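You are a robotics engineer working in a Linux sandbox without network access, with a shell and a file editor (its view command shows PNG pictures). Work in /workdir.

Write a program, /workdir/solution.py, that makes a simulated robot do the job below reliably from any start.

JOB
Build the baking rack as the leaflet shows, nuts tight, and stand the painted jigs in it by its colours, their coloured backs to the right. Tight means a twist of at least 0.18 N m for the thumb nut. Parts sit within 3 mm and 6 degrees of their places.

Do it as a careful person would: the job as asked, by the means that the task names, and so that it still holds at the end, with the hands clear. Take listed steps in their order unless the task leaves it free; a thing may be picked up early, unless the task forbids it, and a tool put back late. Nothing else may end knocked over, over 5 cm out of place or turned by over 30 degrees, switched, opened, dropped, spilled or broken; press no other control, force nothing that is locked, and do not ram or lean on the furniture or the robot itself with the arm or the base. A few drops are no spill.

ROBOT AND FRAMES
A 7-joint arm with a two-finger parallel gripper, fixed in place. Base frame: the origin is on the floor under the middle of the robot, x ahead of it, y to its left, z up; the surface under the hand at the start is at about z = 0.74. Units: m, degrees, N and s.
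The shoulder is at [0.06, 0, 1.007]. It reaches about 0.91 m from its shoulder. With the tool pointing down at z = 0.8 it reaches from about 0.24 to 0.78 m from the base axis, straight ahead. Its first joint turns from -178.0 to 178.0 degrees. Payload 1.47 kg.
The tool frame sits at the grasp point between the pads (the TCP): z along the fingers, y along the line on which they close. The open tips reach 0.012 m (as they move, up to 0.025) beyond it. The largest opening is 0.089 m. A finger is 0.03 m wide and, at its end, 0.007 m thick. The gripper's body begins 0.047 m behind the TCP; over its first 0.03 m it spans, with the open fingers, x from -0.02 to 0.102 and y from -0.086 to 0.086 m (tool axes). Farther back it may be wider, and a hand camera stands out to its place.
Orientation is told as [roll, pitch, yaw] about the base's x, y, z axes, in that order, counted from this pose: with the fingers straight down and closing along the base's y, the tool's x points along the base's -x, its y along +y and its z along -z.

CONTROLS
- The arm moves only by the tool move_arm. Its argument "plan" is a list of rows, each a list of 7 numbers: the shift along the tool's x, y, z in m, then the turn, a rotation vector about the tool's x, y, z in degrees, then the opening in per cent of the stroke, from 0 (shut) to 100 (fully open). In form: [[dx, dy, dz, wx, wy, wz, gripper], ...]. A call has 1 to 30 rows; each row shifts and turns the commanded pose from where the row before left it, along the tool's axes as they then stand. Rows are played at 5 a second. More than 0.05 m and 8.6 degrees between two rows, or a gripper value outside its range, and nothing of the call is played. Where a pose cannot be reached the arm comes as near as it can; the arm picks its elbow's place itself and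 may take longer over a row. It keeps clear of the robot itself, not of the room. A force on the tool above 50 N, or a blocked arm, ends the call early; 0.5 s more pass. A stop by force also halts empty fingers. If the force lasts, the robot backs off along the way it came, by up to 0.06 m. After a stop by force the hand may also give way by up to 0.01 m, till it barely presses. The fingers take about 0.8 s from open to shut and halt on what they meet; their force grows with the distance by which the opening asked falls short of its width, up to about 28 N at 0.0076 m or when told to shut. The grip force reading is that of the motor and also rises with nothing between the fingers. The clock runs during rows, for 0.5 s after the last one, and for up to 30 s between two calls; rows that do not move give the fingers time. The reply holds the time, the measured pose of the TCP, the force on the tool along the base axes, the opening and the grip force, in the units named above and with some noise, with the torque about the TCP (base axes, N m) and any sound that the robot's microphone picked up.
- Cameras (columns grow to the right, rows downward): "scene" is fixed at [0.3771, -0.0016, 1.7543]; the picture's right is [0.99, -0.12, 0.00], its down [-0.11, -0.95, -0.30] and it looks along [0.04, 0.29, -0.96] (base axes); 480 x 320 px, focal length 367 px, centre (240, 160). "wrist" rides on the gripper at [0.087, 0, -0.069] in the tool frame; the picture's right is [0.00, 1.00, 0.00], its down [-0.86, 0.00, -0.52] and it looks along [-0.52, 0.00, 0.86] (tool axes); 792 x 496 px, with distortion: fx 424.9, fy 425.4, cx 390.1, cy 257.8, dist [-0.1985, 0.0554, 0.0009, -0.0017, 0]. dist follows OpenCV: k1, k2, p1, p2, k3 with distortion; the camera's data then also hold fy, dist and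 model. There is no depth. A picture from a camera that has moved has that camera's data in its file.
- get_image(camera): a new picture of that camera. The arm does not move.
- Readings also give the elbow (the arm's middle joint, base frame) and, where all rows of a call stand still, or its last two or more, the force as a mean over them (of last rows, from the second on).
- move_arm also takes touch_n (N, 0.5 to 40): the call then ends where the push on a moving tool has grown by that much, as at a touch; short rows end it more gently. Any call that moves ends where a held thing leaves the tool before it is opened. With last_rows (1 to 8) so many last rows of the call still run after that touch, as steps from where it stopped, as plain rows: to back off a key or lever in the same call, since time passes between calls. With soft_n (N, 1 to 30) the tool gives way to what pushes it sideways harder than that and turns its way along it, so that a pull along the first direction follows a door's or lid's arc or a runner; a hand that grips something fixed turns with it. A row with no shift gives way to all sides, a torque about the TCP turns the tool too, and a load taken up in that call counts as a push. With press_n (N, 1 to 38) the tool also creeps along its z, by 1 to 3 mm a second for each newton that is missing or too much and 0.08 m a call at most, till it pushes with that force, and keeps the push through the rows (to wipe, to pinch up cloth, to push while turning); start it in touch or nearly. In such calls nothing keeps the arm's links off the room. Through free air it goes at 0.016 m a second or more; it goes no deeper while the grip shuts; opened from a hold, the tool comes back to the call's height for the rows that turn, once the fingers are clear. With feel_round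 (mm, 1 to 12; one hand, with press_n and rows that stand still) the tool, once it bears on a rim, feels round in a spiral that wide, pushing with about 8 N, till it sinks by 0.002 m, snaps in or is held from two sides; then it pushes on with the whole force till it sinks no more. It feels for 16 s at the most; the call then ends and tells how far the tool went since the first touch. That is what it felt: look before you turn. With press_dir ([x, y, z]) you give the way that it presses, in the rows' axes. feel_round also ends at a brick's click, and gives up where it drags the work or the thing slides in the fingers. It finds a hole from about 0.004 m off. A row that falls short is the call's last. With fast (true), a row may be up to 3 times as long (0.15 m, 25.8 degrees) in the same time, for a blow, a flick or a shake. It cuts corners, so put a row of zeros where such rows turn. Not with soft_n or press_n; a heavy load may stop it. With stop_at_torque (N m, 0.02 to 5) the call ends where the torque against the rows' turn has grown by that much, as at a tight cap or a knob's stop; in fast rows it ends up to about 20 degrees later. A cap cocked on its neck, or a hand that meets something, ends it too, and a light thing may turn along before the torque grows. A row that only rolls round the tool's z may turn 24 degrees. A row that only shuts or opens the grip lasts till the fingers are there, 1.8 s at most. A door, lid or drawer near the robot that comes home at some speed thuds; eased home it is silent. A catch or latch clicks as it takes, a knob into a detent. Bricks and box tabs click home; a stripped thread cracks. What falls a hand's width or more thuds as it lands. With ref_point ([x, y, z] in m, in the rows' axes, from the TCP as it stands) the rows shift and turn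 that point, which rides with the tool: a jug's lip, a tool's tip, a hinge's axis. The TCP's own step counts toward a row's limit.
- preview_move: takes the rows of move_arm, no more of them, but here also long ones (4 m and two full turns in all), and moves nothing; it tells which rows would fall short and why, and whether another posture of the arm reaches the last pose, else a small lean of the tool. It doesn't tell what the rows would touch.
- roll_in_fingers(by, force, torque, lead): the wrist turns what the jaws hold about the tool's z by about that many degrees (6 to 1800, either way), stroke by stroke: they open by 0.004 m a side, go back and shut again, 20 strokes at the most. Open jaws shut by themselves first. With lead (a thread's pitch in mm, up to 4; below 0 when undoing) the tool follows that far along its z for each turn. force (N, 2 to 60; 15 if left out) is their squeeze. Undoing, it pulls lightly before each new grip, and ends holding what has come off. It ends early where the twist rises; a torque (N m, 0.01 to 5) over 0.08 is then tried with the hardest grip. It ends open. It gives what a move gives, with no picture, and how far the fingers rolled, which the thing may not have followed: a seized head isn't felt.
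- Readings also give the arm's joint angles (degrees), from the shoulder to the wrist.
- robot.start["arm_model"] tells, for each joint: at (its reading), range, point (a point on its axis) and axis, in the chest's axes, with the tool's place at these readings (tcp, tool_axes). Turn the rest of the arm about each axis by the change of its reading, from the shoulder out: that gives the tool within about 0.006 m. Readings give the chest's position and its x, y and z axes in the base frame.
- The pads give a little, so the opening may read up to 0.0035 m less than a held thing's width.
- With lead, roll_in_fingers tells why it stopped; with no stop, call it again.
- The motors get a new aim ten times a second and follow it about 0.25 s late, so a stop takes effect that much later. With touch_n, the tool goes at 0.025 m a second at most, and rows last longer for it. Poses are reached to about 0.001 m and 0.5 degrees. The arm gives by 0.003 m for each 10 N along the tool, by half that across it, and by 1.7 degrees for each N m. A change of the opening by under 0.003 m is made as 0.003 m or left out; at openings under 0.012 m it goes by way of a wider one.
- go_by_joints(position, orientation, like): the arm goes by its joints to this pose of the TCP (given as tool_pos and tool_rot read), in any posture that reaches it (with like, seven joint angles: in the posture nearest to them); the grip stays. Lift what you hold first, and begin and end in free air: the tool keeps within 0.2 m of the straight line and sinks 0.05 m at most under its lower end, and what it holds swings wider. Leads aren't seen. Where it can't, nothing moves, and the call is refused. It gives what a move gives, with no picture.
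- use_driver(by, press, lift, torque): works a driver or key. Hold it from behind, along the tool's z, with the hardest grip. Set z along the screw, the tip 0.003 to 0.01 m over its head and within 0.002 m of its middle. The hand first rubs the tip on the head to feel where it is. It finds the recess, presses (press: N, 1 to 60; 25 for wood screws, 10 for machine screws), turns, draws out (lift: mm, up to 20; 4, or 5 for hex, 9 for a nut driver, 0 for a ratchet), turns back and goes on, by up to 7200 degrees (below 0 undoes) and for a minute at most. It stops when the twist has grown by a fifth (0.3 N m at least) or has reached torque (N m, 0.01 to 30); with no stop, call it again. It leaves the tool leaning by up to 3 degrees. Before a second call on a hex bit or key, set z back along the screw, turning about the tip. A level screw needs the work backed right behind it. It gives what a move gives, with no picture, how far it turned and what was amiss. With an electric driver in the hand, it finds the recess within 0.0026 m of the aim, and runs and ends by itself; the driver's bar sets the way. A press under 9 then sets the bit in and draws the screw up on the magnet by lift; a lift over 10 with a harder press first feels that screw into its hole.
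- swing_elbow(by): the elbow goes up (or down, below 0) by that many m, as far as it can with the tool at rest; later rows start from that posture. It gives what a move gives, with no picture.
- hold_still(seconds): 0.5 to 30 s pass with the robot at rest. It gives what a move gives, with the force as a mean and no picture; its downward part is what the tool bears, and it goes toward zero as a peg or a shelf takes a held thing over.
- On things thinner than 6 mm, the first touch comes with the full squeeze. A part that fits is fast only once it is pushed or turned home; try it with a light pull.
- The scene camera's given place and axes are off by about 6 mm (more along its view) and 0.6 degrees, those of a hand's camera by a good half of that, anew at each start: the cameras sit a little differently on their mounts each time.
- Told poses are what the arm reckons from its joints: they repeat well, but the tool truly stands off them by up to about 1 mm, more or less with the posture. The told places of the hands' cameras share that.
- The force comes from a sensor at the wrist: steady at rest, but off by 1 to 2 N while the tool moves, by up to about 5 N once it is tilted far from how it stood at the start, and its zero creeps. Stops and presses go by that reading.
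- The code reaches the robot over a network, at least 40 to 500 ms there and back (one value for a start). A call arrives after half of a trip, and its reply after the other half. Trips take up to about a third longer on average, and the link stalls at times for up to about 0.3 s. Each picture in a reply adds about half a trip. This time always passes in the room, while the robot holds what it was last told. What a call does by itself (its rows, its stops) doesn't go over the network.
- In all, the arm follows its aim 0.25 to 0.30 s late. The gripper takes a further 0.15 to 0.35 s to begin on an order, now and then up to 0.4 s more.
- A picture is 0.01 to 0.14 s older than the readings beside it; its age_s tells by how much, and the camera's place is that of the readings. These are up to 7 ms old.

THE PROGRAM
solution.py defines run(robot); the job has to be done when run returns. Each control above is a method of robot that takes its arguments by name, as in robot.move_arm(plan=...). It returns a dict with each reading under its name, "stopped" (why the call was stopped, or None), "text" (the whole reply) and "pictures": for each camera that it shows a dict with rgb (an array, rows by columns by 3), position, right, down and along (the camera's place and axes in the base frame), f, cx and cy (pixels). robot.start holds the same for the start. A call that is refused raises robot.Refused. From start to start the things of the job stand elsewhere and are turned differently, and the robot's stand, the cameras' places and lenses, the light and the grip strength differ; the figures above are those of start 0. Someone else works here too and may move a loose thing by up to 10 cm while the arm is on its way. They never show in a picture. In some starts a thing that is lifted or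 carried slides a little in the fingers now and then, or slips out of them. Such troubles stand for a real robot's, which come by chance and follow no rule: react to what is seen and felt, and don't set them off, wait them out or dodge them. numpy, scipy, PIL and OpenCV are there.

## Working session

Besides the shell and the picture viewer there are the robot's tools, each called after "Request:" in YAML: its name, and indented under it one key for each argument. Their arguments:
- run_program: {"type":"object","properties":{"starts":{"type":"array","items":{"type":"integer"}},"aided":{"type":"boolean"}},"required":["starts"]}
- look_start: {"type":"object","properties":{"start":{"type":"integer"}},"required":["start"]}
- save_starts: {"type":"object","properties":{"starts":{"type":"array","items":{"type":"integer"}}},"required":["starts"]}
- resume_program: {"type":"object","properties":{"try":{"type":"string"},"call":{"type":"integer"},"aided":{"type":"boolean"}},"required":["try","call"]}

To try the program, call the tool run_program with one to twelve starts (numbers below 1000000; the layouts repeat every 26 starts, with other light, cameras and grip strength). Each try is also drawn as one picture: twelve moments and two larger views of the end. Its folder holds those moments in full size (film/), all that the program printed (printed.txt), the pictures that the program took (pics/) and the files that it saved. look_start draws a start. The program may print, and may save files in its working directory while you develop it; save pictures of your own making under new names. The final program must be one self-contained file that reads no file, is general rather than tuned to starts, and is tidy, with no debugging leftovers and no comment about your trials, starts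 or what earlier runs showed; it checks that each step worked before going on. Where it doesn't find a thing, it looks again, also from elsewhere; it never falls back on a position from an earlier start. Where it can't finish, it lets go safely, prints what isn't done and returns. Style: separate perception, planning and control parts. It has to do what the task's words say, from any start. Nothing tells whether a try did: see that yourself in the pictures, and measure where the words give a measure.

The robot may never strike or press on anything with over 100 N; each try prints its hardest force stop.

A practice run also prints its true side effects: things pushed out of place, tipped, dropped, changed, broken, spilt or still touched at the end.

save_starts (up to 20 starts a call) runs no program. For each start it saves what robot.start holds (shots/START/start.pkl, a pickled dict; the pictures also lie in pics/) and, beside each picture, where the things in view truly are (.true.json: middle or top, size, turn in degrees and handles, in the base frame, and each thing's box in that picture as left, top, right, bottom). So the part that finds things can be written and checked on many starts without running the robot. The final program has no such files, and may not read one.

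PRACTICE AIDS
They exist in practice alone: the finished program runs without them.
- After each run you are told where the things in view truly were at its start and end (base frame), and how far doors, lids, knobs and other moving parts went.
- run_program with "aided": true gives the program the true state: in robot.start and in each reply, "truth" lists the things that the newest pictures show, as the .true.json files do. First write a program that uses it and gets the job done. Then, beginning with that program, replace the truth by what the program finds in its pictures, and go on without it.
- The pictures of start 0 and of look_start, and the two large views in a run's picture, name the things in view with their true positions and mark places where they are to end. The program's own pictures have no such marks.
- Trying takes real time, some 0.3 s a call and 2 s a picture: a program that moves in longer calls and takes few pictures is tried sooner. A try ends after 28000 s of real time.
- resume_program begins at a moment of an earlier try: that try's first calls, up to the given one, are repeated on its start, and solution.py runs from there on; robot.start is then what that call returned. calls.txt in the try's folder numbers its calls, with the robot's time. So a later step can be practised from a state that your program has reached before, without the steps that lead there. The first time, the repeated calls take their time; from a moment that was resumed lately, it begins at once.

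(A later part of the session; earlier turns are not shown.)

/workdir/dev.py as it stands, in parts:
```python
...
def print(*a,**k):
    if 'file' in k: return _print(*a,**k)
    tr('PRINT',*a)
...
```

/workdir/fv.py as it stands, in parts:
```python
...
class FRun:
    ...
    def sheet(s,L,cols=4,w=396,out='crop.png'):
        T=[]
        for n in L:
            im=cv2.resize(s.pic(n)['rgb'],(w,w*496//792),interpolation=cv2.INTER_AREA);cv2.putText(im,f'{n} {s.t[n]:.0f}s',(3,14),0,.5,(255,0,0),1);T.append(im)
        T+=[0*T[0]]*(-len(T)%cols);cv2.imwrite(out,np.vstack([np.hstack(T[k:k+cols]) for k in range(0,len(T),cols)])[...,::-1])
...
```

```bash
cd /workdir; for d in runs/031_start3*; do echo $d $(stat -c %y $d/pics/000_wrist.json | cut -c12-19) $(stat -c %y $(ls -t $d/pics/*.json | head -1) | cut -c12-19) $(stat -c %y $d/film.png | cut -c12-19); done; ls runs/031_start318; head -150 runs/031_start318/calls.txt | tail -110 | cut -c1-110
```

```text
runs/031_start312 00:00:00 00:00:00 00:00:00
runs/031_start313 00:00:00 00:00:00 00:00:00
runs/031_start314 00:00:00 00:00:00 00:00:00
runs/031_start315 00:00:00 00:00:00 00:00:00
runs/031_start316 00:00:00 00:00:00 00:00:00
runs/031_start317 00:00:00 00:00:00 00:00:00
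runs/031_start318 00:00:00 00:00:00 00:00:00
runs/031_start319 00:00:00 00:00:00 00:00:00
runs/031_start320 00:00:00 00:00:00 00:00:00
runs/031_start321 00:00:00 00:00:00 00:00:00
runs/031_start322 00:00:00 00:00:00 00:00:00
runs/031_start323 00:00:00 00:00:00 00:00:00
calls.txt
film
film.png
pics
printed.txt
solution.py
41 107.8 s get_image
42 110.0 s move_arm
43 112.0 s move_arm
44 114.2 s move_arm
45 115.8 s move_arm
46 119.2 s move_arm
47 121.2 s move_arm
48 123.2 s move_arm
49 124.6 s go_by_joints
50 124.8 s get_image
51 128.4 s go_by_joints
52 128.7 s get_image
53 136.9 s go_by_joints
54 137.2 s get_image
55 139.6 s move_arm
56 144.4 s move_arm
57 144.7 s get_image
58 147.4 s move_arm
59 149.0 s move_arm
60 150.6 s move_arm
61 152.8 s move_arm
62 154.9 s move_arm
63 155.2 s get_image
64 160.3 s go_by_joints
65 166.3 s move_arm
66 166.6 s get_image
67 168.5 s move_arm
68 170.8 s move_arm
69 172.3 s move_arm
70 173.9 s move_arm
71 175.7 s move_arm
72 177.5 s move_arm
73 178.8 s go_by_joints
74 179.1 s get_image
75 182.2 s go_by_joints
76 182.5 s get_image
77 187.8 s go_by_joints
78 188.0 s get_image
79 190.7 s move_arm
80 195.9 s move_arm
81 196.1 s get_image
82 198.8 s move_arm
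83 200.5 s move_arm
84 202.1 s move_arm
85 204.3 s move_arm
86 206.1 s move_arm
87 206.4 s get_image
88 210.2 s go_by_joints
89 214.2 s move_arm
90 214.4 s get_image
91 216.8 s move_arm
92 219.0 s move_arm
93 220.4 s move_arm
94 227.9 s move_arm
95 229.4 s move_arm
96 231.0 s move_arm
97 232.8 s move_arm
98 234.8 s move_arm
99 236.8 s go_by_joints
100 237.0 s get_image
101 241.9 s go_by_joints
102 242.2 s get_image
103 249.1 s go_by_joints
104 249.4 s get_image
105 252.7 s move_arm
106 257.8 s move_arm
107 258.1 s get_image
108 261.2 s move_arm
109 262.8 s move_arm
110 264.4 s move_arm
111 266.6 s move_arm
112 268.6 s move_arm
113 268.8 s get_image
114 271.0 s go_by_joints
115 273.9 s move_arm
116 274.2 s get_image
117 276.8 s move_arm
118 278.8 s move_arm
119 281.6 s move_arm
120 283.8 s move_arm
121 285.2 s move_arm
122 286.8 s move_arm
123 288.4 s move_arm
124 290.5 s move_arm
125 291.9 s go_by_joints
126 292.1 s get_image
127 295.3 s go_by_joints
128 295.6 s get_image
129 299.8 s go_by_joints
130 300.0 s get_image
131 302.9 s move_arm
132 308.0 s move_arm
133 308.3 s get_image
134 310.9 s move_arm
135 312.5 s move_arm
136 314.1 s move_arm
137 316.3 s move_arm
138 318.3 s move_arm
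139 318.5 s get_image
140 320.9 s go_by_joints
141 324.9 s move_arm
142 325.1 s get_image
143 327.1 s move_arm
144 329.1 s move_arm
145 330.9 s move_arm
146 333.1 s move_arm
147 334.5 s move_arm
148 336.1 s move_arm
149 338.0 s move_arm
150 340.2 s move_arm
```

View /workdir/runs/031_start318/film.png

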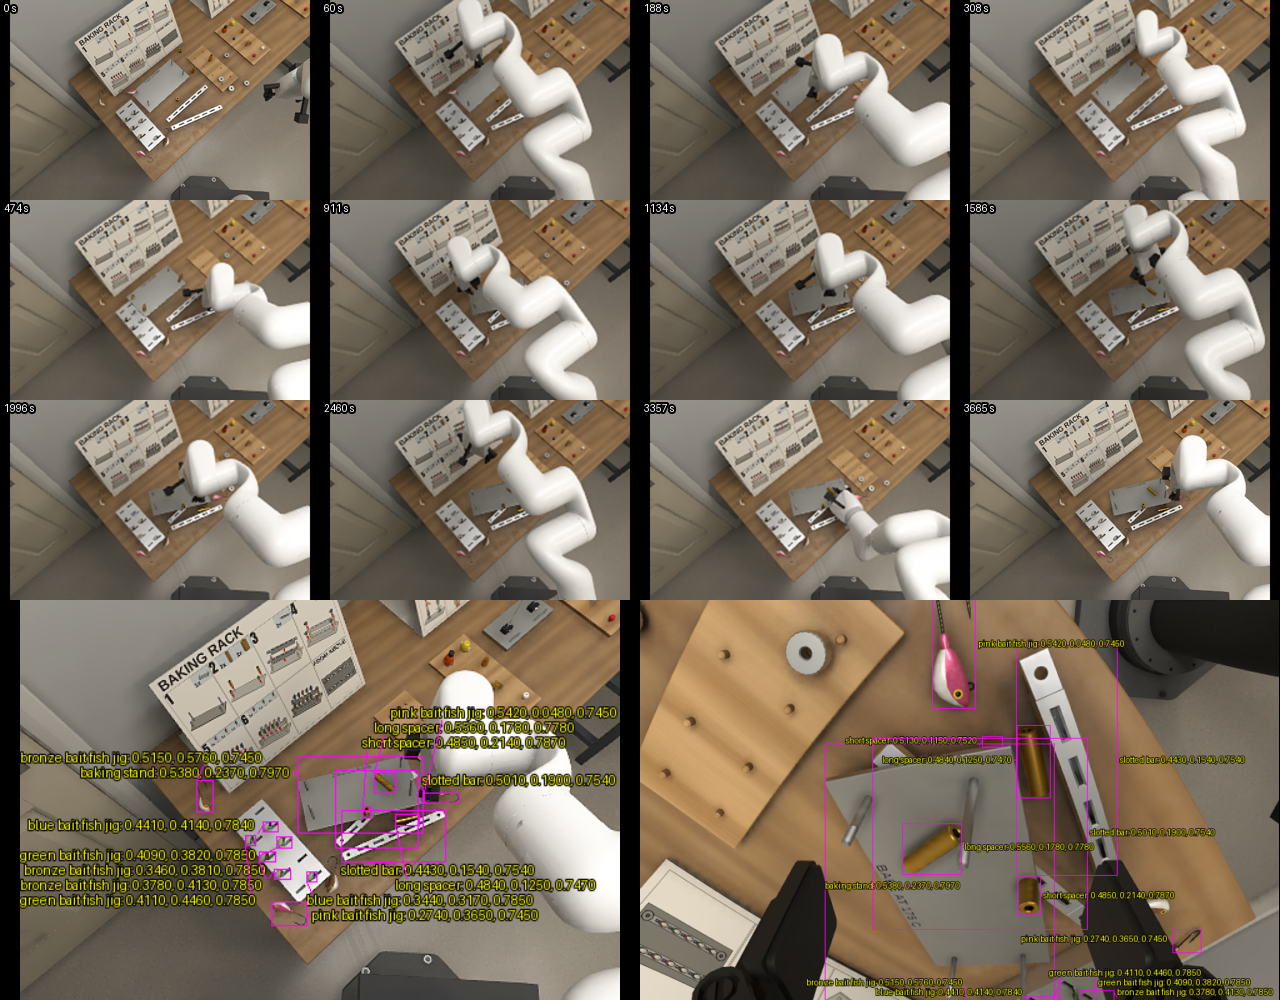

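View /workdir/runs/031_start319/film.png

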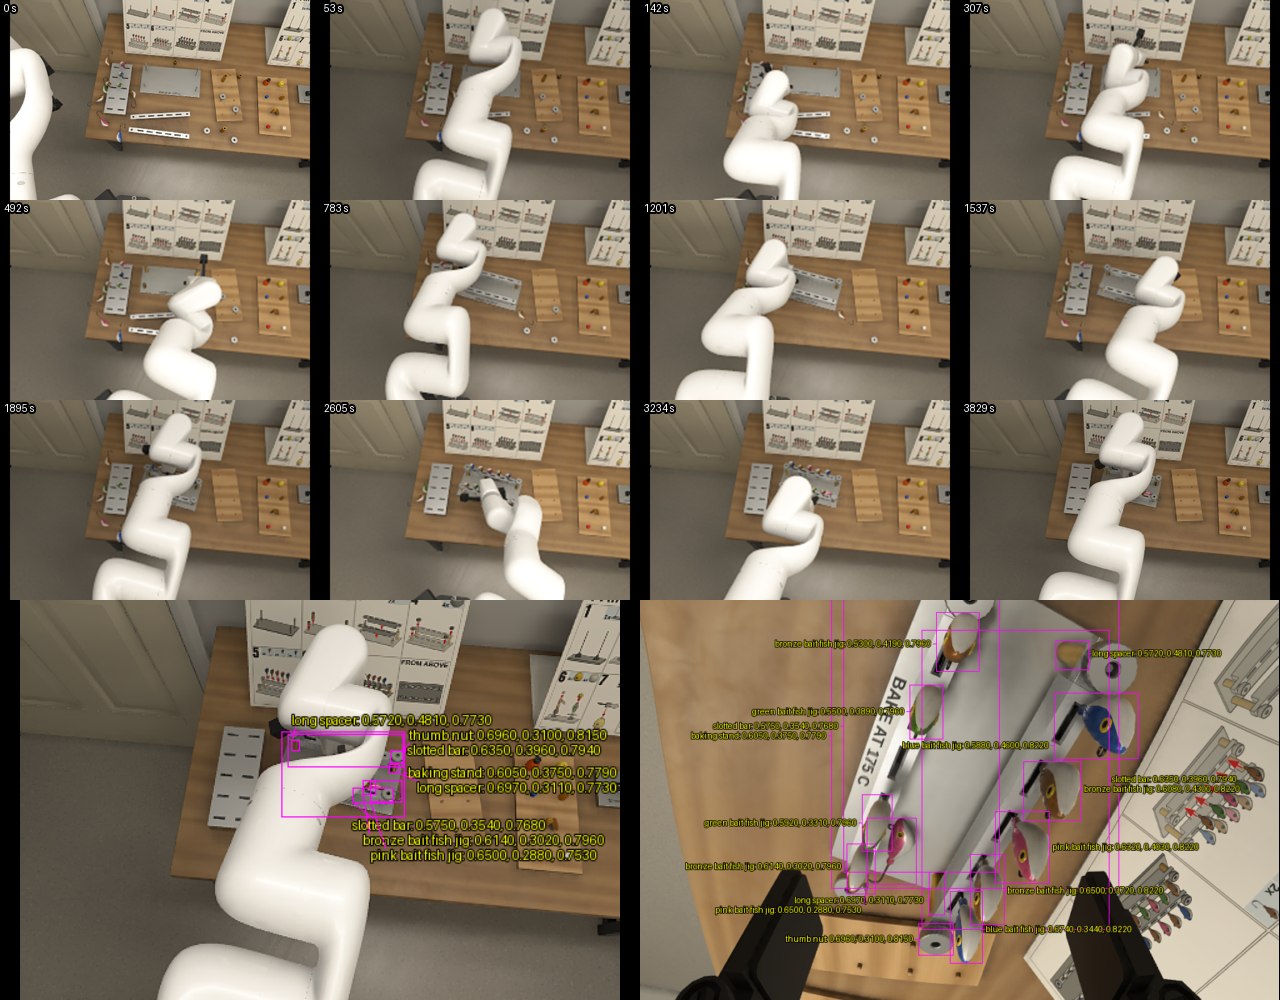

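```bash
cd /workdir; cat src/70_worker.py; sed -n 165,314p src/45_scene.py
```

```text
# ======================================================================================
# Control: handling the parts
# ======================================================================================

def unmoved(part, planned, leniency):
    """Whether the part is near enough to the pose for which a move was planned."""
    turned = (turn_between(part.pose, planned) / 1.5 if part.shape is JIG
              else turn_between(part.pose, planned) * 4 if part.shape in BARS
              else angle_between(part.pose[:3, 2], planned[:3, 2]))
    return distance(part.centre, replace(part, pose=planned).centre) < 3 * MM * leniency and turned < 8 * leniency


class Worker(Scout):
    """Carries out single moves. Each one ends with the hand empty and at the travel height."""

    NUT_TORQUE = 0.28         # N m, well over the 0.18 that counts as tight
    THREAD_PITCH = 1.0        # in millimetres
    DRAG_FORCE = 4.5
    STUD_PROBES = [(0, 0), (0, 1.8), (0, -1.8), (1.8, 0), (-1.8, 0), (1.8, 1.8), (-1.8, -1.8)]    # in millimetres
    SLOT_PROBES = [(0, across) for across in (0, 2.2, -2.2, 4.4, -4.4, 6.6, -6.6)]

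    def lower(self, tool, force=5.0, slowly=0.006, via=(), step=0.002):
        """Goes to the pose, feeling for a touch and slowly at the end. Tells how far it stopped short."""
        arm = self.arm
        if distance(arm.aim[:3, 3], tool[:3, 3]) > slowly + 2 * MM:
            back = unit((arm.aim, *via)[-1][:3, 3] - tool[:3, 3])
            arm.move(*via, shifted(tool, slowly * back), step=0.015, touch_n=max(force, 6))
        else:
            arm.stopped = None
        if slowly and not arm.stopped:
            arm.move(tool, step=step, touch_n=force)
        self.check_hold()
        short = distance(arm.tool[:3, 3], tool[:3, 3])
        return short if arm.stopped or short > 2.5 * MM else 0.0

    def check_hold(self):
        if self.held and self.arm.width < 6 * MM:
            raise Trouble(f"the {self.held.name} slipped out of the fingers")

    def approach(self, move):
        """Brings the fingers to just over the part. Gives the tool's pose as the newest pictures have it."""
        arm, part, station = self.arm, move.part, move.pick
        planned = part.pose
        if arm.opening < FULL_OPENING:
            arm.set_opening(FULL_OPENING)
        self.travel(station, self.reach())
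        self.confirm(move, planned)
        arm.set_opening(station.opening)
        over = shifted(station.tool, 0.025 * way_out(station.tool) + 0.012 * Z)
        if self.lower(over, slowly=0):
            part.failed_picks.append(station.tool)
            raise Trouble(f"something is in the way of the {part.name}")
        self.confirm(move, planned)
        anchor = JIG_HEAD if part.shape is JIG else inverse(planned)[:3] @ station.tool @ (0, 0, 0.015, 1)
        shift = apply(part.pose, anchor) - apply(planned, anchor)
        turn = rotvec(part.pose[:3, :3] @ planned[:3, :3].T)[2] * (abs(planned[2, 2]) < 0.9 or part.shape in BARS)
        swivel = pose(p=apply(planned, anchor)) @ pose(rot(Z, np.degrees(turn))) @ pose(p=-apply(planned, anchor))
        return shifted(swivel @ station.tool, shift * (1, 1, 0) + max(shift[2], 0) * Z)

    def confirm(self, move, planned):
        """Takes a picture and raises Stale if the plan no longer fits what it shows."""
        part, scene = move.part, self.scene
        changed = scene.update([self.picture()])
        hand = hand_between(move.grasp.width if move.grasp else 0, move.pick.opening)
        crowded = changed and not Terrain(scene.others(part), scene.table, scene.robot).clears(
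            move.pick.tool[None], hand, -MM)[0]
        if (part not in scene.things or not unmoved(part, planned, 1 + part.doubts / 2)
                or (crowded and part.doubts < 4) or (part.quality < 0.15 and part.doubts < 2 and not part.built_in)):
            part.doubts += 1
            raise Stale(planned[:3, 3])

    def grip(self, move):
        arm, part = self.arm, move.part
        tool = self.approach(move)
        if self.lower(tool, 4, via=[shifted(tool, 0.025 * way_out(tool))]) > 3.5 * MM:
            part.failed_picks.append(tool)
            raise Trouble(f"the fingers met something beside the {part.name}")
        arm.set_opening(0)
        if abs(arm.width - move.grasp.width) > (5 if part.shape is JIG else 3.5) * MM:
            part.failed_picks.append(tool)
            if arm.width < 6 * MM and len(part.failed_picks) > 1:
                self.scene.things.remove(part)
            arm.set_opening(move.pick.opening)
            raise Trouble(f"the fingers missed the {part.name}")
        part.doubts, part.failed_picks = 0, part.failed_picks[-1:]
        off = (inverse(tool) @ arm.tool)[:3, 3] * (1, 0, 1)
        return move.grasp.carried @ pose(p=off)

    def let_go(self, opening):
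        arm = self.arm
        arm.set_opening(opening)
        if self.held:
            self.held.pose, self.held.views = arm.tool @ inverse(self.hold), []
        self.held = None
        arm.move(shifted(arm.aim, 0.03 * way_out(arm.aim)), step=0.008)
        self.rise()

    def carry_out(self, move):
        if isinstance(move, Transfer):
            self.transfer(move)
        elif isinstance(move, Tightening):
            self.grip(move)
            self.tighten(move.part, move.goal.pose)
            self.let_go(self.arm.opening)
            self.look_at(move.part.centre, span=0.17)
        elif isinstance(move, Roll):
            self.roll(move)
        elif move.grasp:
            self.pull(move)
        else:
            self.drag(move)

    # ---- sliding

    def drag(self, move):
        arm, part = self.arm, move.part
        tool = self.approach(move)
        arm.rest(3)
        press = {"press_n": max(1.0, self.DRAG_FORCE + arm.force[2]), "press_dir": (-arm.tool[2, :3]).tolist()}
        part.handled += 0.25
        if not self.lower(shifted(tool, -6 * MM * Z), 2, 0.014) or arm.tool[2, 3] > tool[2, 3] + 7 * MM:
            part.failed_picks.append(tool)
            raise Trouble(f"the fingers did not come to bear on the {part.name}")
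        arm.rest(4, **press)
        before, shift = part.centre, move.end[:3, 3] - move.pick.tool[:3, 3]
        arm.move(shifted(arm.aim, shift), step=0.004, **press)
        part.pose, part.views = shifted(part.pose, (arm.tool[:3, 3] - tool[:3, 3]) * (1, 1, 0)), []
        part.trail.append(before)
        self.rise()
        self.look_at(part.centre)
        if distance(part.centre, before) < 0.4 * np.linalg.norm(shift):
            part.failed_picks.append(tool)
        elif distance(part.centre, before) > 0.015:
            part.failed_picks = part.failed_picks[-1:]

    def pull(self, move):
        arm, stand = self.arm, self.scene.stand
        stand.handled += 1
        self.grip(move)
        start = arm.tool
        arm.move(move.end, step=0.003, touch_n=20)
        self.scene.move_large(stand, level(arm.tool @ inverse(start) @ stand.pose, stand.pose[2, 3]))
        self.let_go(move.pick.opening)
        self.look_at(stand.centre, span=0.3)

    def roll(self, move):
        arm, bar = self.arm, move.part
        self.grip(move)
        rolling = arm.tool @ inverse(move.rolling[0]) @ move.rolling
        arm.move(*rolling[1:], step=0.003, touch_n=15)
        arm.set_opening(move.pick.opening)
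        arm.move(arm.aim @ pose(p=-Roll.RETREAT * Z), step=0.002)
        self.rise()
        self.scene.things.remove(bar)
        self.look_at(bar.centre, 3, 0.27)

    # ---- carrying

    def transfer(self, move):
        arm, part = self.arm, move.part
        self.hold = self.grip(move)
        self.held = part
        part.handled += 1
        arm.move(shifted(arm.aim, 0.03 * Z), step=0.005, touch_n=12)
        self.check_hold()
        if arm.stopped:
            part.failed_picks.append(move.pick.tool)
            self.let_go(move.pick.opening)
            raise Trouble(f"the {part.name} is caught on something")
        part.idle_runs, part.trail = 0, []
        self.rise()
        self.look_at_held()
        if not self.deliver(move.grasp.width, [move.goal], move.choices):
            print(f"the {part.name} would not go into its place")
            self.recover()
            raise Stale(move.goal.pose[:3, 3])
        self.look_at(part.centre, span=0.17)

    def look_at_held(self):
        self.check_hold()
        view = self.picture()
        self.hold, self.held.quality = find_hold(view, self.held.shape, self.hold)
        self.held.pose = view.tool @ inverse(self.hold)
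        self.scene.update([view], self.held)

    def deliver(self, width, *choices):
        """Takes the held part to the best goal that the first workable choice offers and leaves it.
        Tells whether that worked."""
        part, refusals = self.held, 0
        choices += ([replace(goal, offset=shifted(goal.offset, 3 * MM * Z)) for goal in choices[-1] if not goal.base],)
        for _ in range(4):
            planner = Planner(self.arm.kinematics, part, self.scene.others(part), self.scene.table)
            grasp = Grasp(self.hold, width)
            placings = (planner.placing(grasp, goals) for goals in choices)
            goal, station = next(filter(None, placings), (None, None))
            if goal is None or refusals > (0 if part.shape is JIG and goal.base else 1):
                break
            try:
                self.travel(station, planner.reach)
            except NoWay:
                continue
            self.check_hold()
            if not self.lower(shifted(station.tool, (goal.depth + 0.014) * Z), slowly=0):
                self.look_at_held()
                tool = goal.pose @ self.hold
                if distance(tool[:3, 3], station.tool[:3, 3]) < 5 * MM and turn_between(tool, station.tool) < 10:
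                    if self.seat(goal, tool):
                        self.leave_at(goal, station.opening)
                        return True
                    refusals += 1
            self.rise()
            self.look_at_held()
        return False

    def leave_at(self, goal, opening):
        part = self.held
        if goal.final and part.shape is NUT:
            self.tighten(part, goal.pose)
        self.let_go(max(opening, self.arm.opening))
        if goal.base:
            part.pose = goal.pose @ goal.settling

    def seat(self, goal, tool):
        """Lowers the held part to its goal. Tells whether it may be let go."""
        if goal.base is None:
            return self.lower(shifted(tool, -MM * Z), 3) < 8 * MM
        if self.held.shape is JIG:
            return self.into_slot(goal, tool)
        if self.held.shape is NUT:
            return any(self.probe(goal, tool, spot, THREAD_START - 3 * MM, (THREAD_START + goal.depth) / 2, 2.5)
                       for spot in self.STUD_PROBES)
        return self.onto_studs(goal, tool)

    @staticmethod
    def over(goal, tool, spot, height):
        return shifted(tool, goal.pose[:3, :3] @ (spot[0] * MM, spot[1] * MM, 0) * (1, 1, 0) + height * Z)

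    def probe(self, goal, tool, spot, lowest, entered, force):
        """Feels for the way in at a spot beside the aim. Tells whether the part came lower than `entered`."""
        arm, clear = self.arm, self.over(goal, tool, spot, goal.depth + 3 * MM)
        arm.move(shifted(arm.aim, (clear[2, 3] - arm.aim[2, 3]) * Z), clear, step=0.005, touch_n=8)
        self.lower(self.over(goal, tool, spot, lowest), force, goal.depth + 3 * MM, step=0.0012)
        return arm.tool[2, 3] - tool[2, 3] < entered

    def into_slot(self, goal, tool):
        """Feels across a slot for its mouth and, where the hook begins to go in, pushes it home."""
        spots, sidesteps = list(self.SLOT_PROBES), 2
        while spots:
            spot = spots.pop(0)
            if self.probe(goal, tool, spot, goal.depth - 10 * MM, goal.depth - 2.5 * MM, 3.5):
                if self.lower(self.over(goal, tool, spot, 6 * MM), 7, goal.depth) < 3 * MM:
                    self.lower(self.over(goal, tool, spot, 0), 4, goal.depth)
                    return True
                if spot[0] == 0 and sidesteps:
                    spots, sidesteps = [(3.5, spot[1]), (-3.5, spot[1]), *spots], sidesteps - 1
        return False

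    def onto_studs(self, goal, tool):
        """Lowers a spacer or a bar over its studs, and feels round wherever it hangs."""
        arm = self.arm
        down = {"press_n": 5, "press_dir": (-tool[2, :3]).tolist()}
        arm.move(shifted(tool, (goal.depth + 4 * MM) * Z), step=0.005, touch_n=5)
        for height in (goal.depth - 7 * MM, min(goal.depth - 7 * MM, 0.5 * MM)):
            if self.lower(shifted(arm.aim, (tool[2, 3] + height - arm.aim[2, 3]) * Z), 5, 0.012) > 2.5 * MM:
                arm.rest(3, **down)
                if arm.tool[2, 3] - tool[2, 3] > max(height + MM, 3 * MM):
                    arm.rest(3, feel_round=3, **down)
                self.check_hold()
            if arm.tool[2, 3] - tool[2, 3] > goal.depth - 4.5 * MM:
                return False
            if arm.tool[2, 3] - tool[2, 3] < 2 * MM:
                break
        return True

    def tighten(self, nut, seat):
        """Runs the nut down its stud until it takes the torque. The hand is round the nut."""
        arm = self.arm
        square = pose(axes_from(-Z, arm.tool[:3, 0]), (*seat[:2, 3], arm.tool[2, 3]))
        if distance(square[:3, 3], arm.tool[:3, 3]) > 2.5 * MM or turn_between(square, arm.tool) > 2.5:
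            arm.set_opening((NUT_WIDTH + 9) * MM)
            arm.move(square, step=0.002)
            arm.set_opening(0)
        arm.rest(3, press_n=4)
        self.held = None
        for _ in range(4):
            arm.call("roll_in_fingers", by=1080, force=15, torque=self.NUT_TORQUE, lead=self.THREAD_PITCH)
            arm.opening = arm.width
            if arm.stopped or arm.tool[2, 3] < square[2, 3] - THREAD_START - 2.5 * MM:
                break
        nut.tight = "torque asked for" in (arm.stopped or "")
        nut.pose, nut.views, nut.idle_runs = seat, [], nut.idle_runs + (not nut.tight)

    def recover(self):
        """After a mishap: sets down what the hand holds, clears off and looks at what is where."""
        arm, scene = self.arm, self.scene
        spot = np.append(arm.tool[:2, 3], scene.table)
        if self.held and arm.width > 6 * MM:
            part = self.held
            self.rise()
            self.held.pose = arm.tool @ inverse(self.hold)
            planner = Planner(arm.kinematics, part, scene.others(part), scene.table)
            if not self.deliver(round(arm.width, 3), table_goals(scene, planner)):
                self.lower(shifted(arm.aim, (scene.table - self.hand().lowest(arm.aim)) * Z), 3)
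                self.let_go(arm.width + 9 * MM)
            spot = part.centre
        elif self.held:
            scene.things.remove(self.held)
            self.held = None
        self.rise()
        self.look_at(spot, 3, 0.25)
    def move_large(self, thing, place):
        """Moves a large thing, and with the stand all that is built onto it."""
        motion = place @ inverse(thing.pose)
        for rider in self.things:
            if rider is thing or (rider.built_in and thing is self.stand):
                rider.pose = rigid(motion @ rider.pose)

    def follow_large(self, thing, views):
        bars = [bar for bar in self.all(BAR) if bar.built_in and thing is self.stand]
        riders = [(BAR, inverse(thing.pose) @ bar.pose) for bar in bars]
        blocks = Blocks(self.others(thing))
        lifted = thing.shape in BARS and (thing.pose[2, 3] > self.table + 2 * MM or not thing.views)

        def refit(start, prior=FAR_ON_THE_TABLE, reaches=(24, 16, 10, 6, 4, 3)):
            prior = trust(5 * MM, (2, 4, 3), start[:3, :3]) if lifted else prior
            return fit(views, thing.shape, start, prior, reaches, blocks, riders)

        place, evidence = refit(thing.pose, ON_THE_TABLE, (8, 5, 3, 3))
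        if evidence.seen < 60:
            return False
        if evidence.quality < GOOD_FIT:
            to_beat = max(GOOD_FIT, evidence.quality + 0.25)
            found = find_large(views, thing.shape, self.table, thing.centre, 0.13) if len(views) > 1 else []
            for start in [thing, *found]:
                if all(distance(start.centre, other.centre) > 0.015 for other in self.others(thing)):
                    far, far_evidence = refit(start.pose)
                    if far_evidence.seen > 60 and far_evidence.quality > to_beat:
                        place, evidence, to_beat = far, far_evidence, far_evidence.quality
        if thing.shape in BARS and evidence.quality < 0.85:       # its long edges fit even if it has slid
            slid, slid_evidence = max((refit(place @ pose(p=slide * X)) for slide in np.arange(-0.096, 0.1, 0.008)),
                                      key=lambda result: result[1].support)
            if (slid_evidence.support > evidence.support + 0.1 * evidence.seen
                    and slid_evidence.quality > max(GOOD_FIT, evidence.quality + 0.08)):
                place, evidence = slid, slid_evidence
        thing.quality = evidence.quality
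        if evidence.quality < GOOD_FIT:
            return thing.shape in BARS and self.trace_bar(thing, views) or evidence.quality < -0.1
        if place[2, 3] < self.table + 2 * MM and place[2, 2] > 0.998:
            place = level(place, place[2, 3])
        rim = thing.skin[::50]
        moved = np.linalg.norm(apply(place @ inverse(thing.pose), rim) - rim, axis=1).max()
        self.move_large(thing, place)
        thing.views = views[:1]
        return moved > 3 * MM

    def trace_bar(self, bar, views):
        """Looks for a bar that does not fit its place any more. Tells whether it has moved or gone."""
        blocks = Blocks(self.others(bar))
        close = [view for view in views if distance(view.eye, bar.centre) < 0.36
                 and view.unhidden(bar.centre[None] + 0.03 * Z, blocks)[1][0]]
        if len(close) < 2:
            return False
        found = self.find_bar(views, bar)
        if found and distance(found.centre, bar.centre) < 0.13:
            bar.shape, bar.pose, bar.views, bar.quality = found.shape, found.pose, found.views, found.quality
            return True
        if bar.quality < 0:
            self.things.remove(bar)
        return bar.quality < 0

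    def follow_part(self, part, views):
        blocks = Blocks(self.others(part))
        before = part.centre
        showing = [view for view in nearest_views(views, before, blocks, 4) if distance(view.eye, before) < 0.45]
        if not give_depth(showing, before):
            showing = [view for view in showing if distance(view.eye, before) < 0.3]
        if not showing:
            return False
        together = nearest_views(showing + part.views, part.centre, None, 4)

        def refit(some, reaches):
            place, _ = fit(some, part.shape, part.pose, LOOSELY if give_depth(some, before) else SAME_HEIGHT,
                           reaches, blocks)
            evidence = fit(showing, part.shape, place, reaches=(3,), blocks=blocks)[1]
            return replace(part, pose=place, views=some, quality=evidence.quality), evidence.seen

        def merit(option):
            return option.quality - self.oddness(option, part)

        kept, seen = refit(together, (7, 5, 3, 3))
        fresh = kept
        if kept.quality < 0.65 and len(together) > len(showing):
            fresh, seen = refit(showing, (14, 9, 6, 4, 3))
        if merit(fresh) < 0.55 and give_depth(showing, before):
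            shapes = next(shapes for _, shapes in KINDS if part.shape in shapes)
            fresh = max(fresh, self.identify(shapes, before, showing, blocks, part),
                        key=lambda option: merit(option) - 0.1 * (option is not fresh))
        apart = all(distance(fresh.centre, other.centre) > 0.008
                    for other in self.others(part) if other.shape in SMALL_PARTS)
        if kept.quality > GOOD_FIT and merit(kept) > merit(fresh) - 0.15:
            part.pose, part.views, part.quality = kept.pose, together, kept.quality
        elif fresh.quality > GOOD_FIT + 0.1 and seen > 25 and apart:
            part.shape, part.pose, part.views, part.quality = fresh.shape, fresh.pose, showing, fresh.quality
        elif len(views) > 1 and share_showing(BACKGROUND, showing, part, blocks) > 0.35:
            self.things.remove(part)
            return True
        else:
            part.views, part.quality = part.views or showing, kept.quality
        if part.shape is JIG and len(part.views) > 1 and part.quality > GOOD_FIT:
            part.colour = jig_colour(part.views, part.pose)
        self.settle(part)
        return distance(before, part.centre) > 3 * MM

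    def slots(self):
        """The mouths of all slots, each way round, with the thing that they are in."""
        mouths = [(holder, (x, y, HOLDER_HEIGHT)) for holder in self.all(HOLDER) for x, y in HOLDER_SLOTS]
        mouths += [(bar, (x, 0, BAR_HEIGHT)) for bar in self.all(BAR) for x in BAR_SLOTS]
        return [(base, pose(rot(Z, turn), np.array(at) * MM)) for base, at in mouths for turn in (0, 180)]

    def seats(self):
        return [base.pose @ mouth @ JIG_IN_SLOT for base, mouth in self.slots()]

    def ground_under(self, point):
        ground = self.table
        for thing in self.things:
            if thing.shape not in (*SMALL_PARTS, LEAFLET):
                for place, half in thing.shape.boxes:
                    local = apply(inverse(thing.pose @ place), point)
                    if (np.abs(local[:2]) < half[:2]).all() and local[2] > half[2]:
                        ground = max(ground, point[2] - local[2] + half[2])
        return ground

    def clearance(self, part):
        """The least height of a part over the ground. A jig's hook may hang over an edge."""
        skin = part.skin
        x, y, lowest = skin[skin[:, 2].argmin()]
        return min(apply(part.pose, part.shape.corners)[:, 2].min() - self.ground_under(part.centre),
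                   lowest - self.ground_under(np.array([x, y, part.centre[2]])))

    def settle(self, part):
        """A part that nearly rests on a level top, or stands in a slot, is taken to do so exactly."""
        ground, axis = self.ground_under(part.centre), part.pose[:3, 2]
        if part.shape is not JIG:
            lying = part.shape is not NUT and abs(axis[2]) < 0.35
            resting = Z * np.sign(axis[2]) if abs(axis[2]) > 0.95 else unit(axis * (1, 1, 0)) if lying else axis
            rest = pose(turn_onto(axis, resting) @ part.pose[:3, :3], part.pose[:3, 3])
            gap = apply(rest, part.shape.skin)[:, 2].min() - ground
            if abs(gap) < 4 * MM:
                blocks = Blocks(self.others(part))
                rest, resting_fit = fit(part.views, part.shape, shifted(rest, -gap * Z), RESTING, (6, 4, 3), blocks)
                free_fit = fit(part.views, part.shape, part.pose, reaches=(3,), blocks=blocks)[1]
                if resting_fit.quality > free_fit.quality - 0.15 or angle_between(axis, resting) < 5:
                    part.pose = rest
        elif axis[2] > 0.9:
            for seat in self.seats():
                if distance(apply(seat, JIG_HEAD), part.centre) < 8 * MM and turn_between(seat, part.pose) < 40:
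                    turn = turn_onto(seat[:3, 2], axis) @ seat[:3, :3]
                    part.pose = pose(turn, part.centre - turn @ JIG_HEAD)
        elif 0 < (sunk := -self.clearance(part)) < 3 * MM:
            part.pose = shifted(part.pose, sunk * Z)
```

Request:
save_starts:
  starts: [318,319]

```text
shots/318: start.pkl, pics/000_scene.true.json, pics/000_wrist.true.json
shots/319: start.pkl, pics/000_scene.true.json, pics/000_wrist.true.json
```

```bash
cd /workdir; python - <<'E'
import glob,os,time
T=sorted(os.path.getmtime(f) for f in glob.glob(f'/tmp/bash_jobs.{os.getuid()}/*/pid'))
for a,b in zip(T,T[1:]):
    if b-a>700: print(time.strftime('%d %H:%M',time.gmtime(a)),'%.0f min'%((b-a)/60))
import collections
C=collections.defaultdict(list)
for d in sorted(glob.glob('runs/*')):
    L=[l.split() for l in open(d+'/calls.txt') if l[0].isdigit()]
    if L: C[d[5:8]].append(int(float(L[-1][1])))
for k in list(C)[-14:]: print(k,len(C[k]),sum(C[k]),max(C[k]),time.strftime('%d %H:%M',time.gmtime(os.path.getmtime(glob.glob(f'runs/{k}*')[0]))))
from fv import *
R=FRun('31_318');L=[n for n in R.ids[1:] if 470<R.t[n]<915];print(len(L));R.sheet(L[::max(1,len(L)//30)][:36],6,300)
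E
```

```text
Traceback (most recent call last):
  File "<stdin>", line 8, in <module>
FileNotFoundError: [Errno 2] No such file or directory: 'runs/005_start3/calls.txt'
```

View /workdir/crop.png

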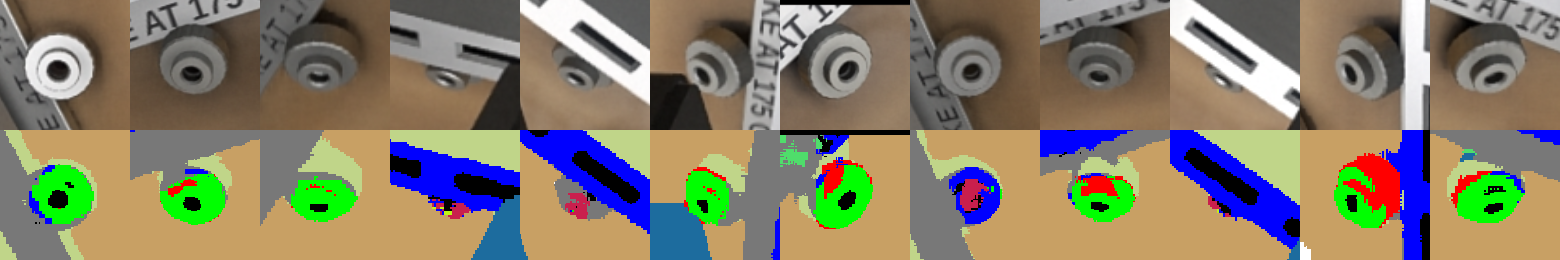

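```bash
cd /workdir; python - <<'E'
import glob,os,time,collections
C=collections.defaultdict(list)
for d in sorted(glob.glob('runs/*')):
    if os.path.exists(d+'/calls.txt'):
        L=[l.split() for l in open(d+'/calls.txt') if l[0].isdigit()]
        if L: C[d[5:8]].append(int(float(L[-1][1])))
f=lambda t:time.strftime('%d %H:%M',time.gmtime(t))
for k in list(C)[-14:]: print(k,len(C[k]),sum(C[k]),max(C[k]),f(min(map(os.path.getmtime,glob.glob(f'runs/{k}*')))))
T=sorted(os.path.getmtime(p) for p in glob.glob('/workdir/*')+glob.glob('/workdir/src*/*')+glob.glob('/tmp/bash_jobs*/*'))
print([(f(a),round((b-a)/60)) for a,b in zip(T,T[1:]) if b-a>900][-16:])
from fv import *
R=FRun('31_318');L=[n for n in R.ids[1:] if 470<R.t[n]<915];print(len(L));R.sheet(L[::2][:36],6,300)
E
```

```text
016 4 8 3 26 14:48
017 1 949 949 26 15:13
018 6 18634 4828 26 15:49
019 2 133 110 26 17:58
020 10 23432 3601 26 18:59
021 12 8517 849 26 20:55
022 12 27791 3515 26 22:13
023 12 28926 3502 27 01:32
024 12 3730 537 27 03:47
025 12 5852 513 27 04:19
026 12 34768 3501 27 05:48
027 10 4182 482 27 06:42
028 12 32121 3378 27 08:03
031 12 32497 3829 27 10:13
[('26 16:01', 87), ('26 17:29', 17), ('26 17:46', 21), ('26 18:26', 18), ('26 18:44', 110), ('26 20:42', 59), ('26 21:40', 145), ('27 00:06', 19), ('27 00:38', 41), ('27 01:19', 121), ('27 03:24', 26), ('27 03:56', 29), ('27 04:40', 110), ('27 06:30', 21), ('27 07:12', 86), ('27 09:21', 91)]
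66
```

View /workdir/crop.png

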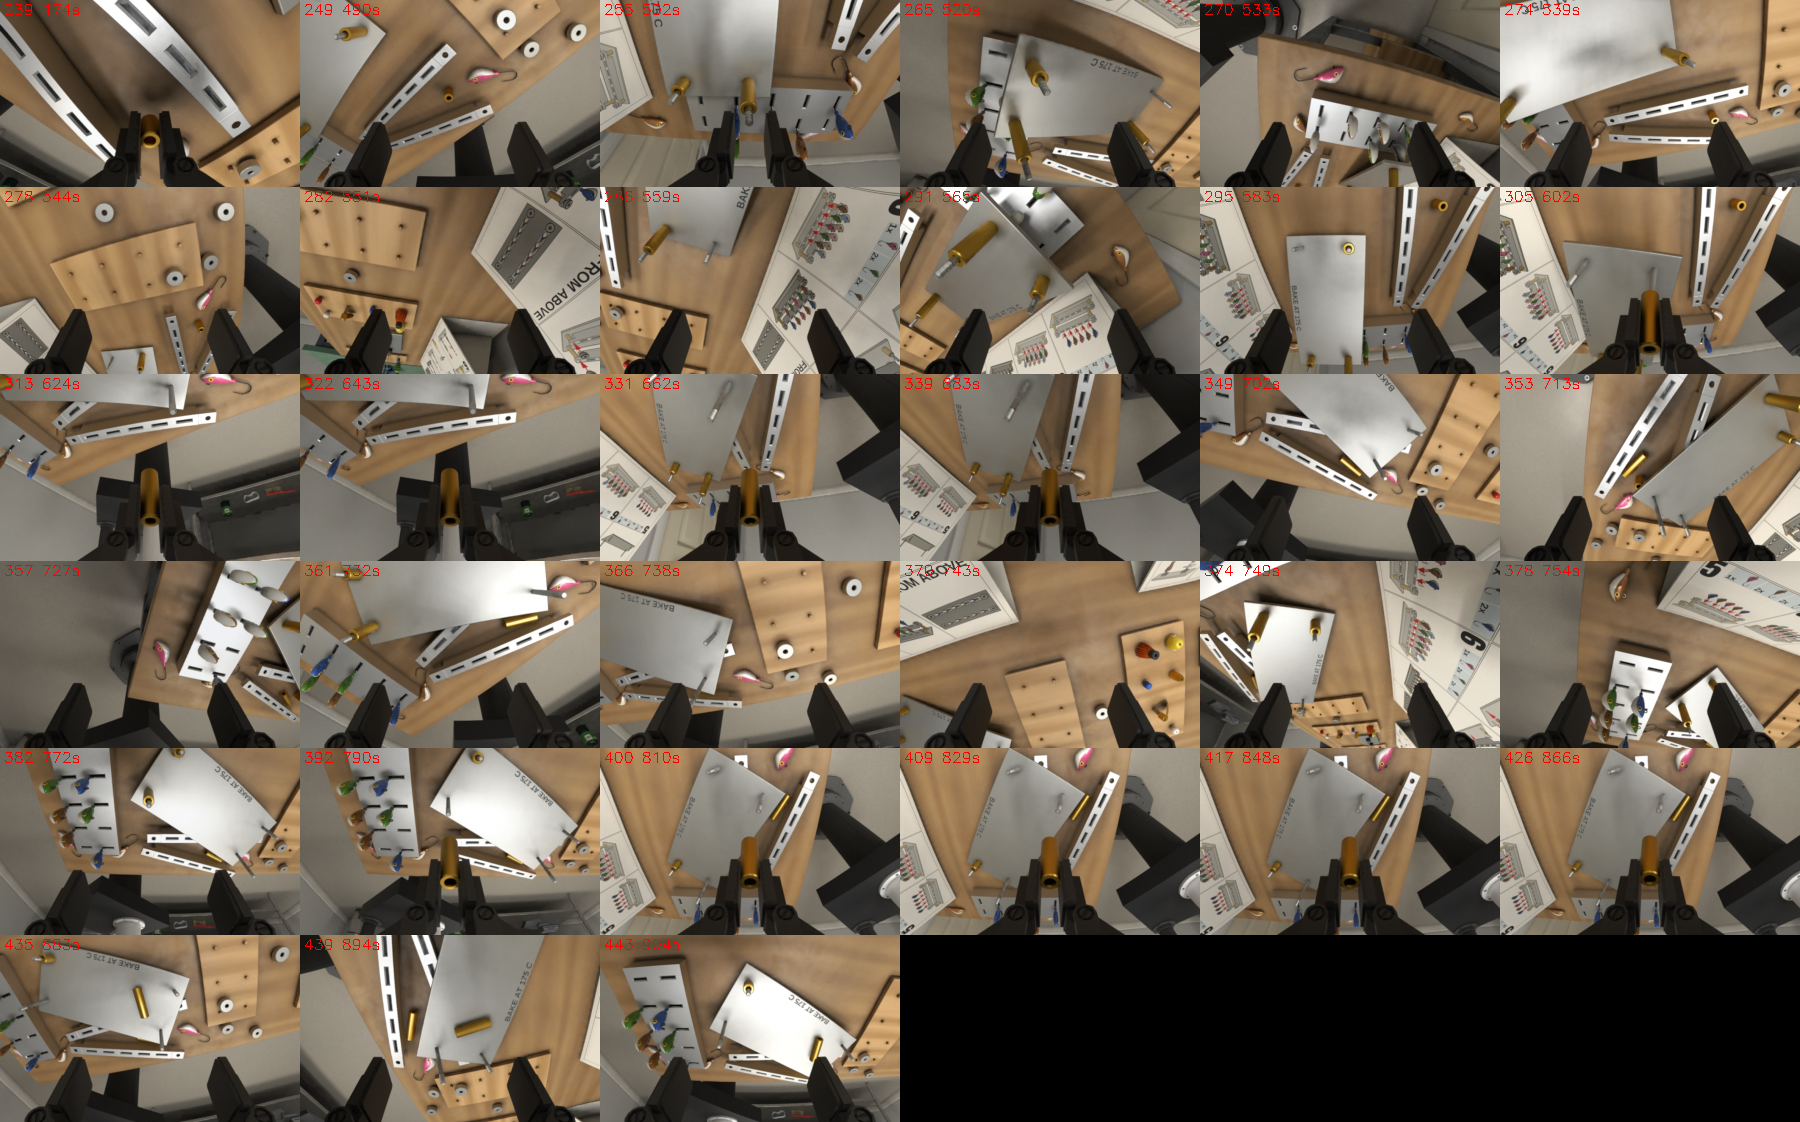

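```bash
cd /workdir; python - <<'E'
from fv import *
R=FRun('31_318');L=[n for n in R.ids[1:] if 200<R.t[n]<530];print(len(L));R.sheet(L[-48:],8,250)
E
awk '$2>440 && $2<610' runs/031_start318/calls.txt | awk '{printf "%s:%s ",$2,substr($4,1,4)}'
```

```text
36
445.4:go_b 445.6:get_ 448.0:move 452.8:move 453.0:get_ 456.0:move 457.4:move 458.8:move 461.0:move 463.0:move 463.3:get_ 467.7:go_b 473.7:move 474.0:get_ 476.1:move 477.7:move 479.1:move 480.7:move 482.5:move 484.7:move 486.0:go_b 486.2:get_ 489.3:go_b 489.5:get_ 494.5:go_b 494.8:get_ 497.9:move 501.5:move 501.8:get_ 504.6:move 506.4:move 507.8:move 510.0:move 512.5:move 514.5:move 515.9:go_b 516.2:get_ 519.4:go_b 519.6:get_ 522.9:go_b 523.1:get_ 532.8:go_b 533.1:get_ 536.9:go_b 537.1:get_ 538.8:go_b 539.1:get_ 540.8:go_b 541.0:get_ 543.7:go_b 544.0:get_ 547.8:go_b 548.0:get_ 551.0:go_b 551.2:get_ 554.9:go_b 555.1:get_ 558.8:go_b 559.0:get_ 561.4:go_b 561.6:get_ 564.3:go_b 564.6:get_ 567.5:go_b 567.7:get_ 582.6:go_b 582.9:get_ 585.7:move 590.3:move 590.6:get_ 593.8:move 595.4:move 596.8:move 599.0:move 602.1:move 602.3:get_ 605.4:go_b 
```

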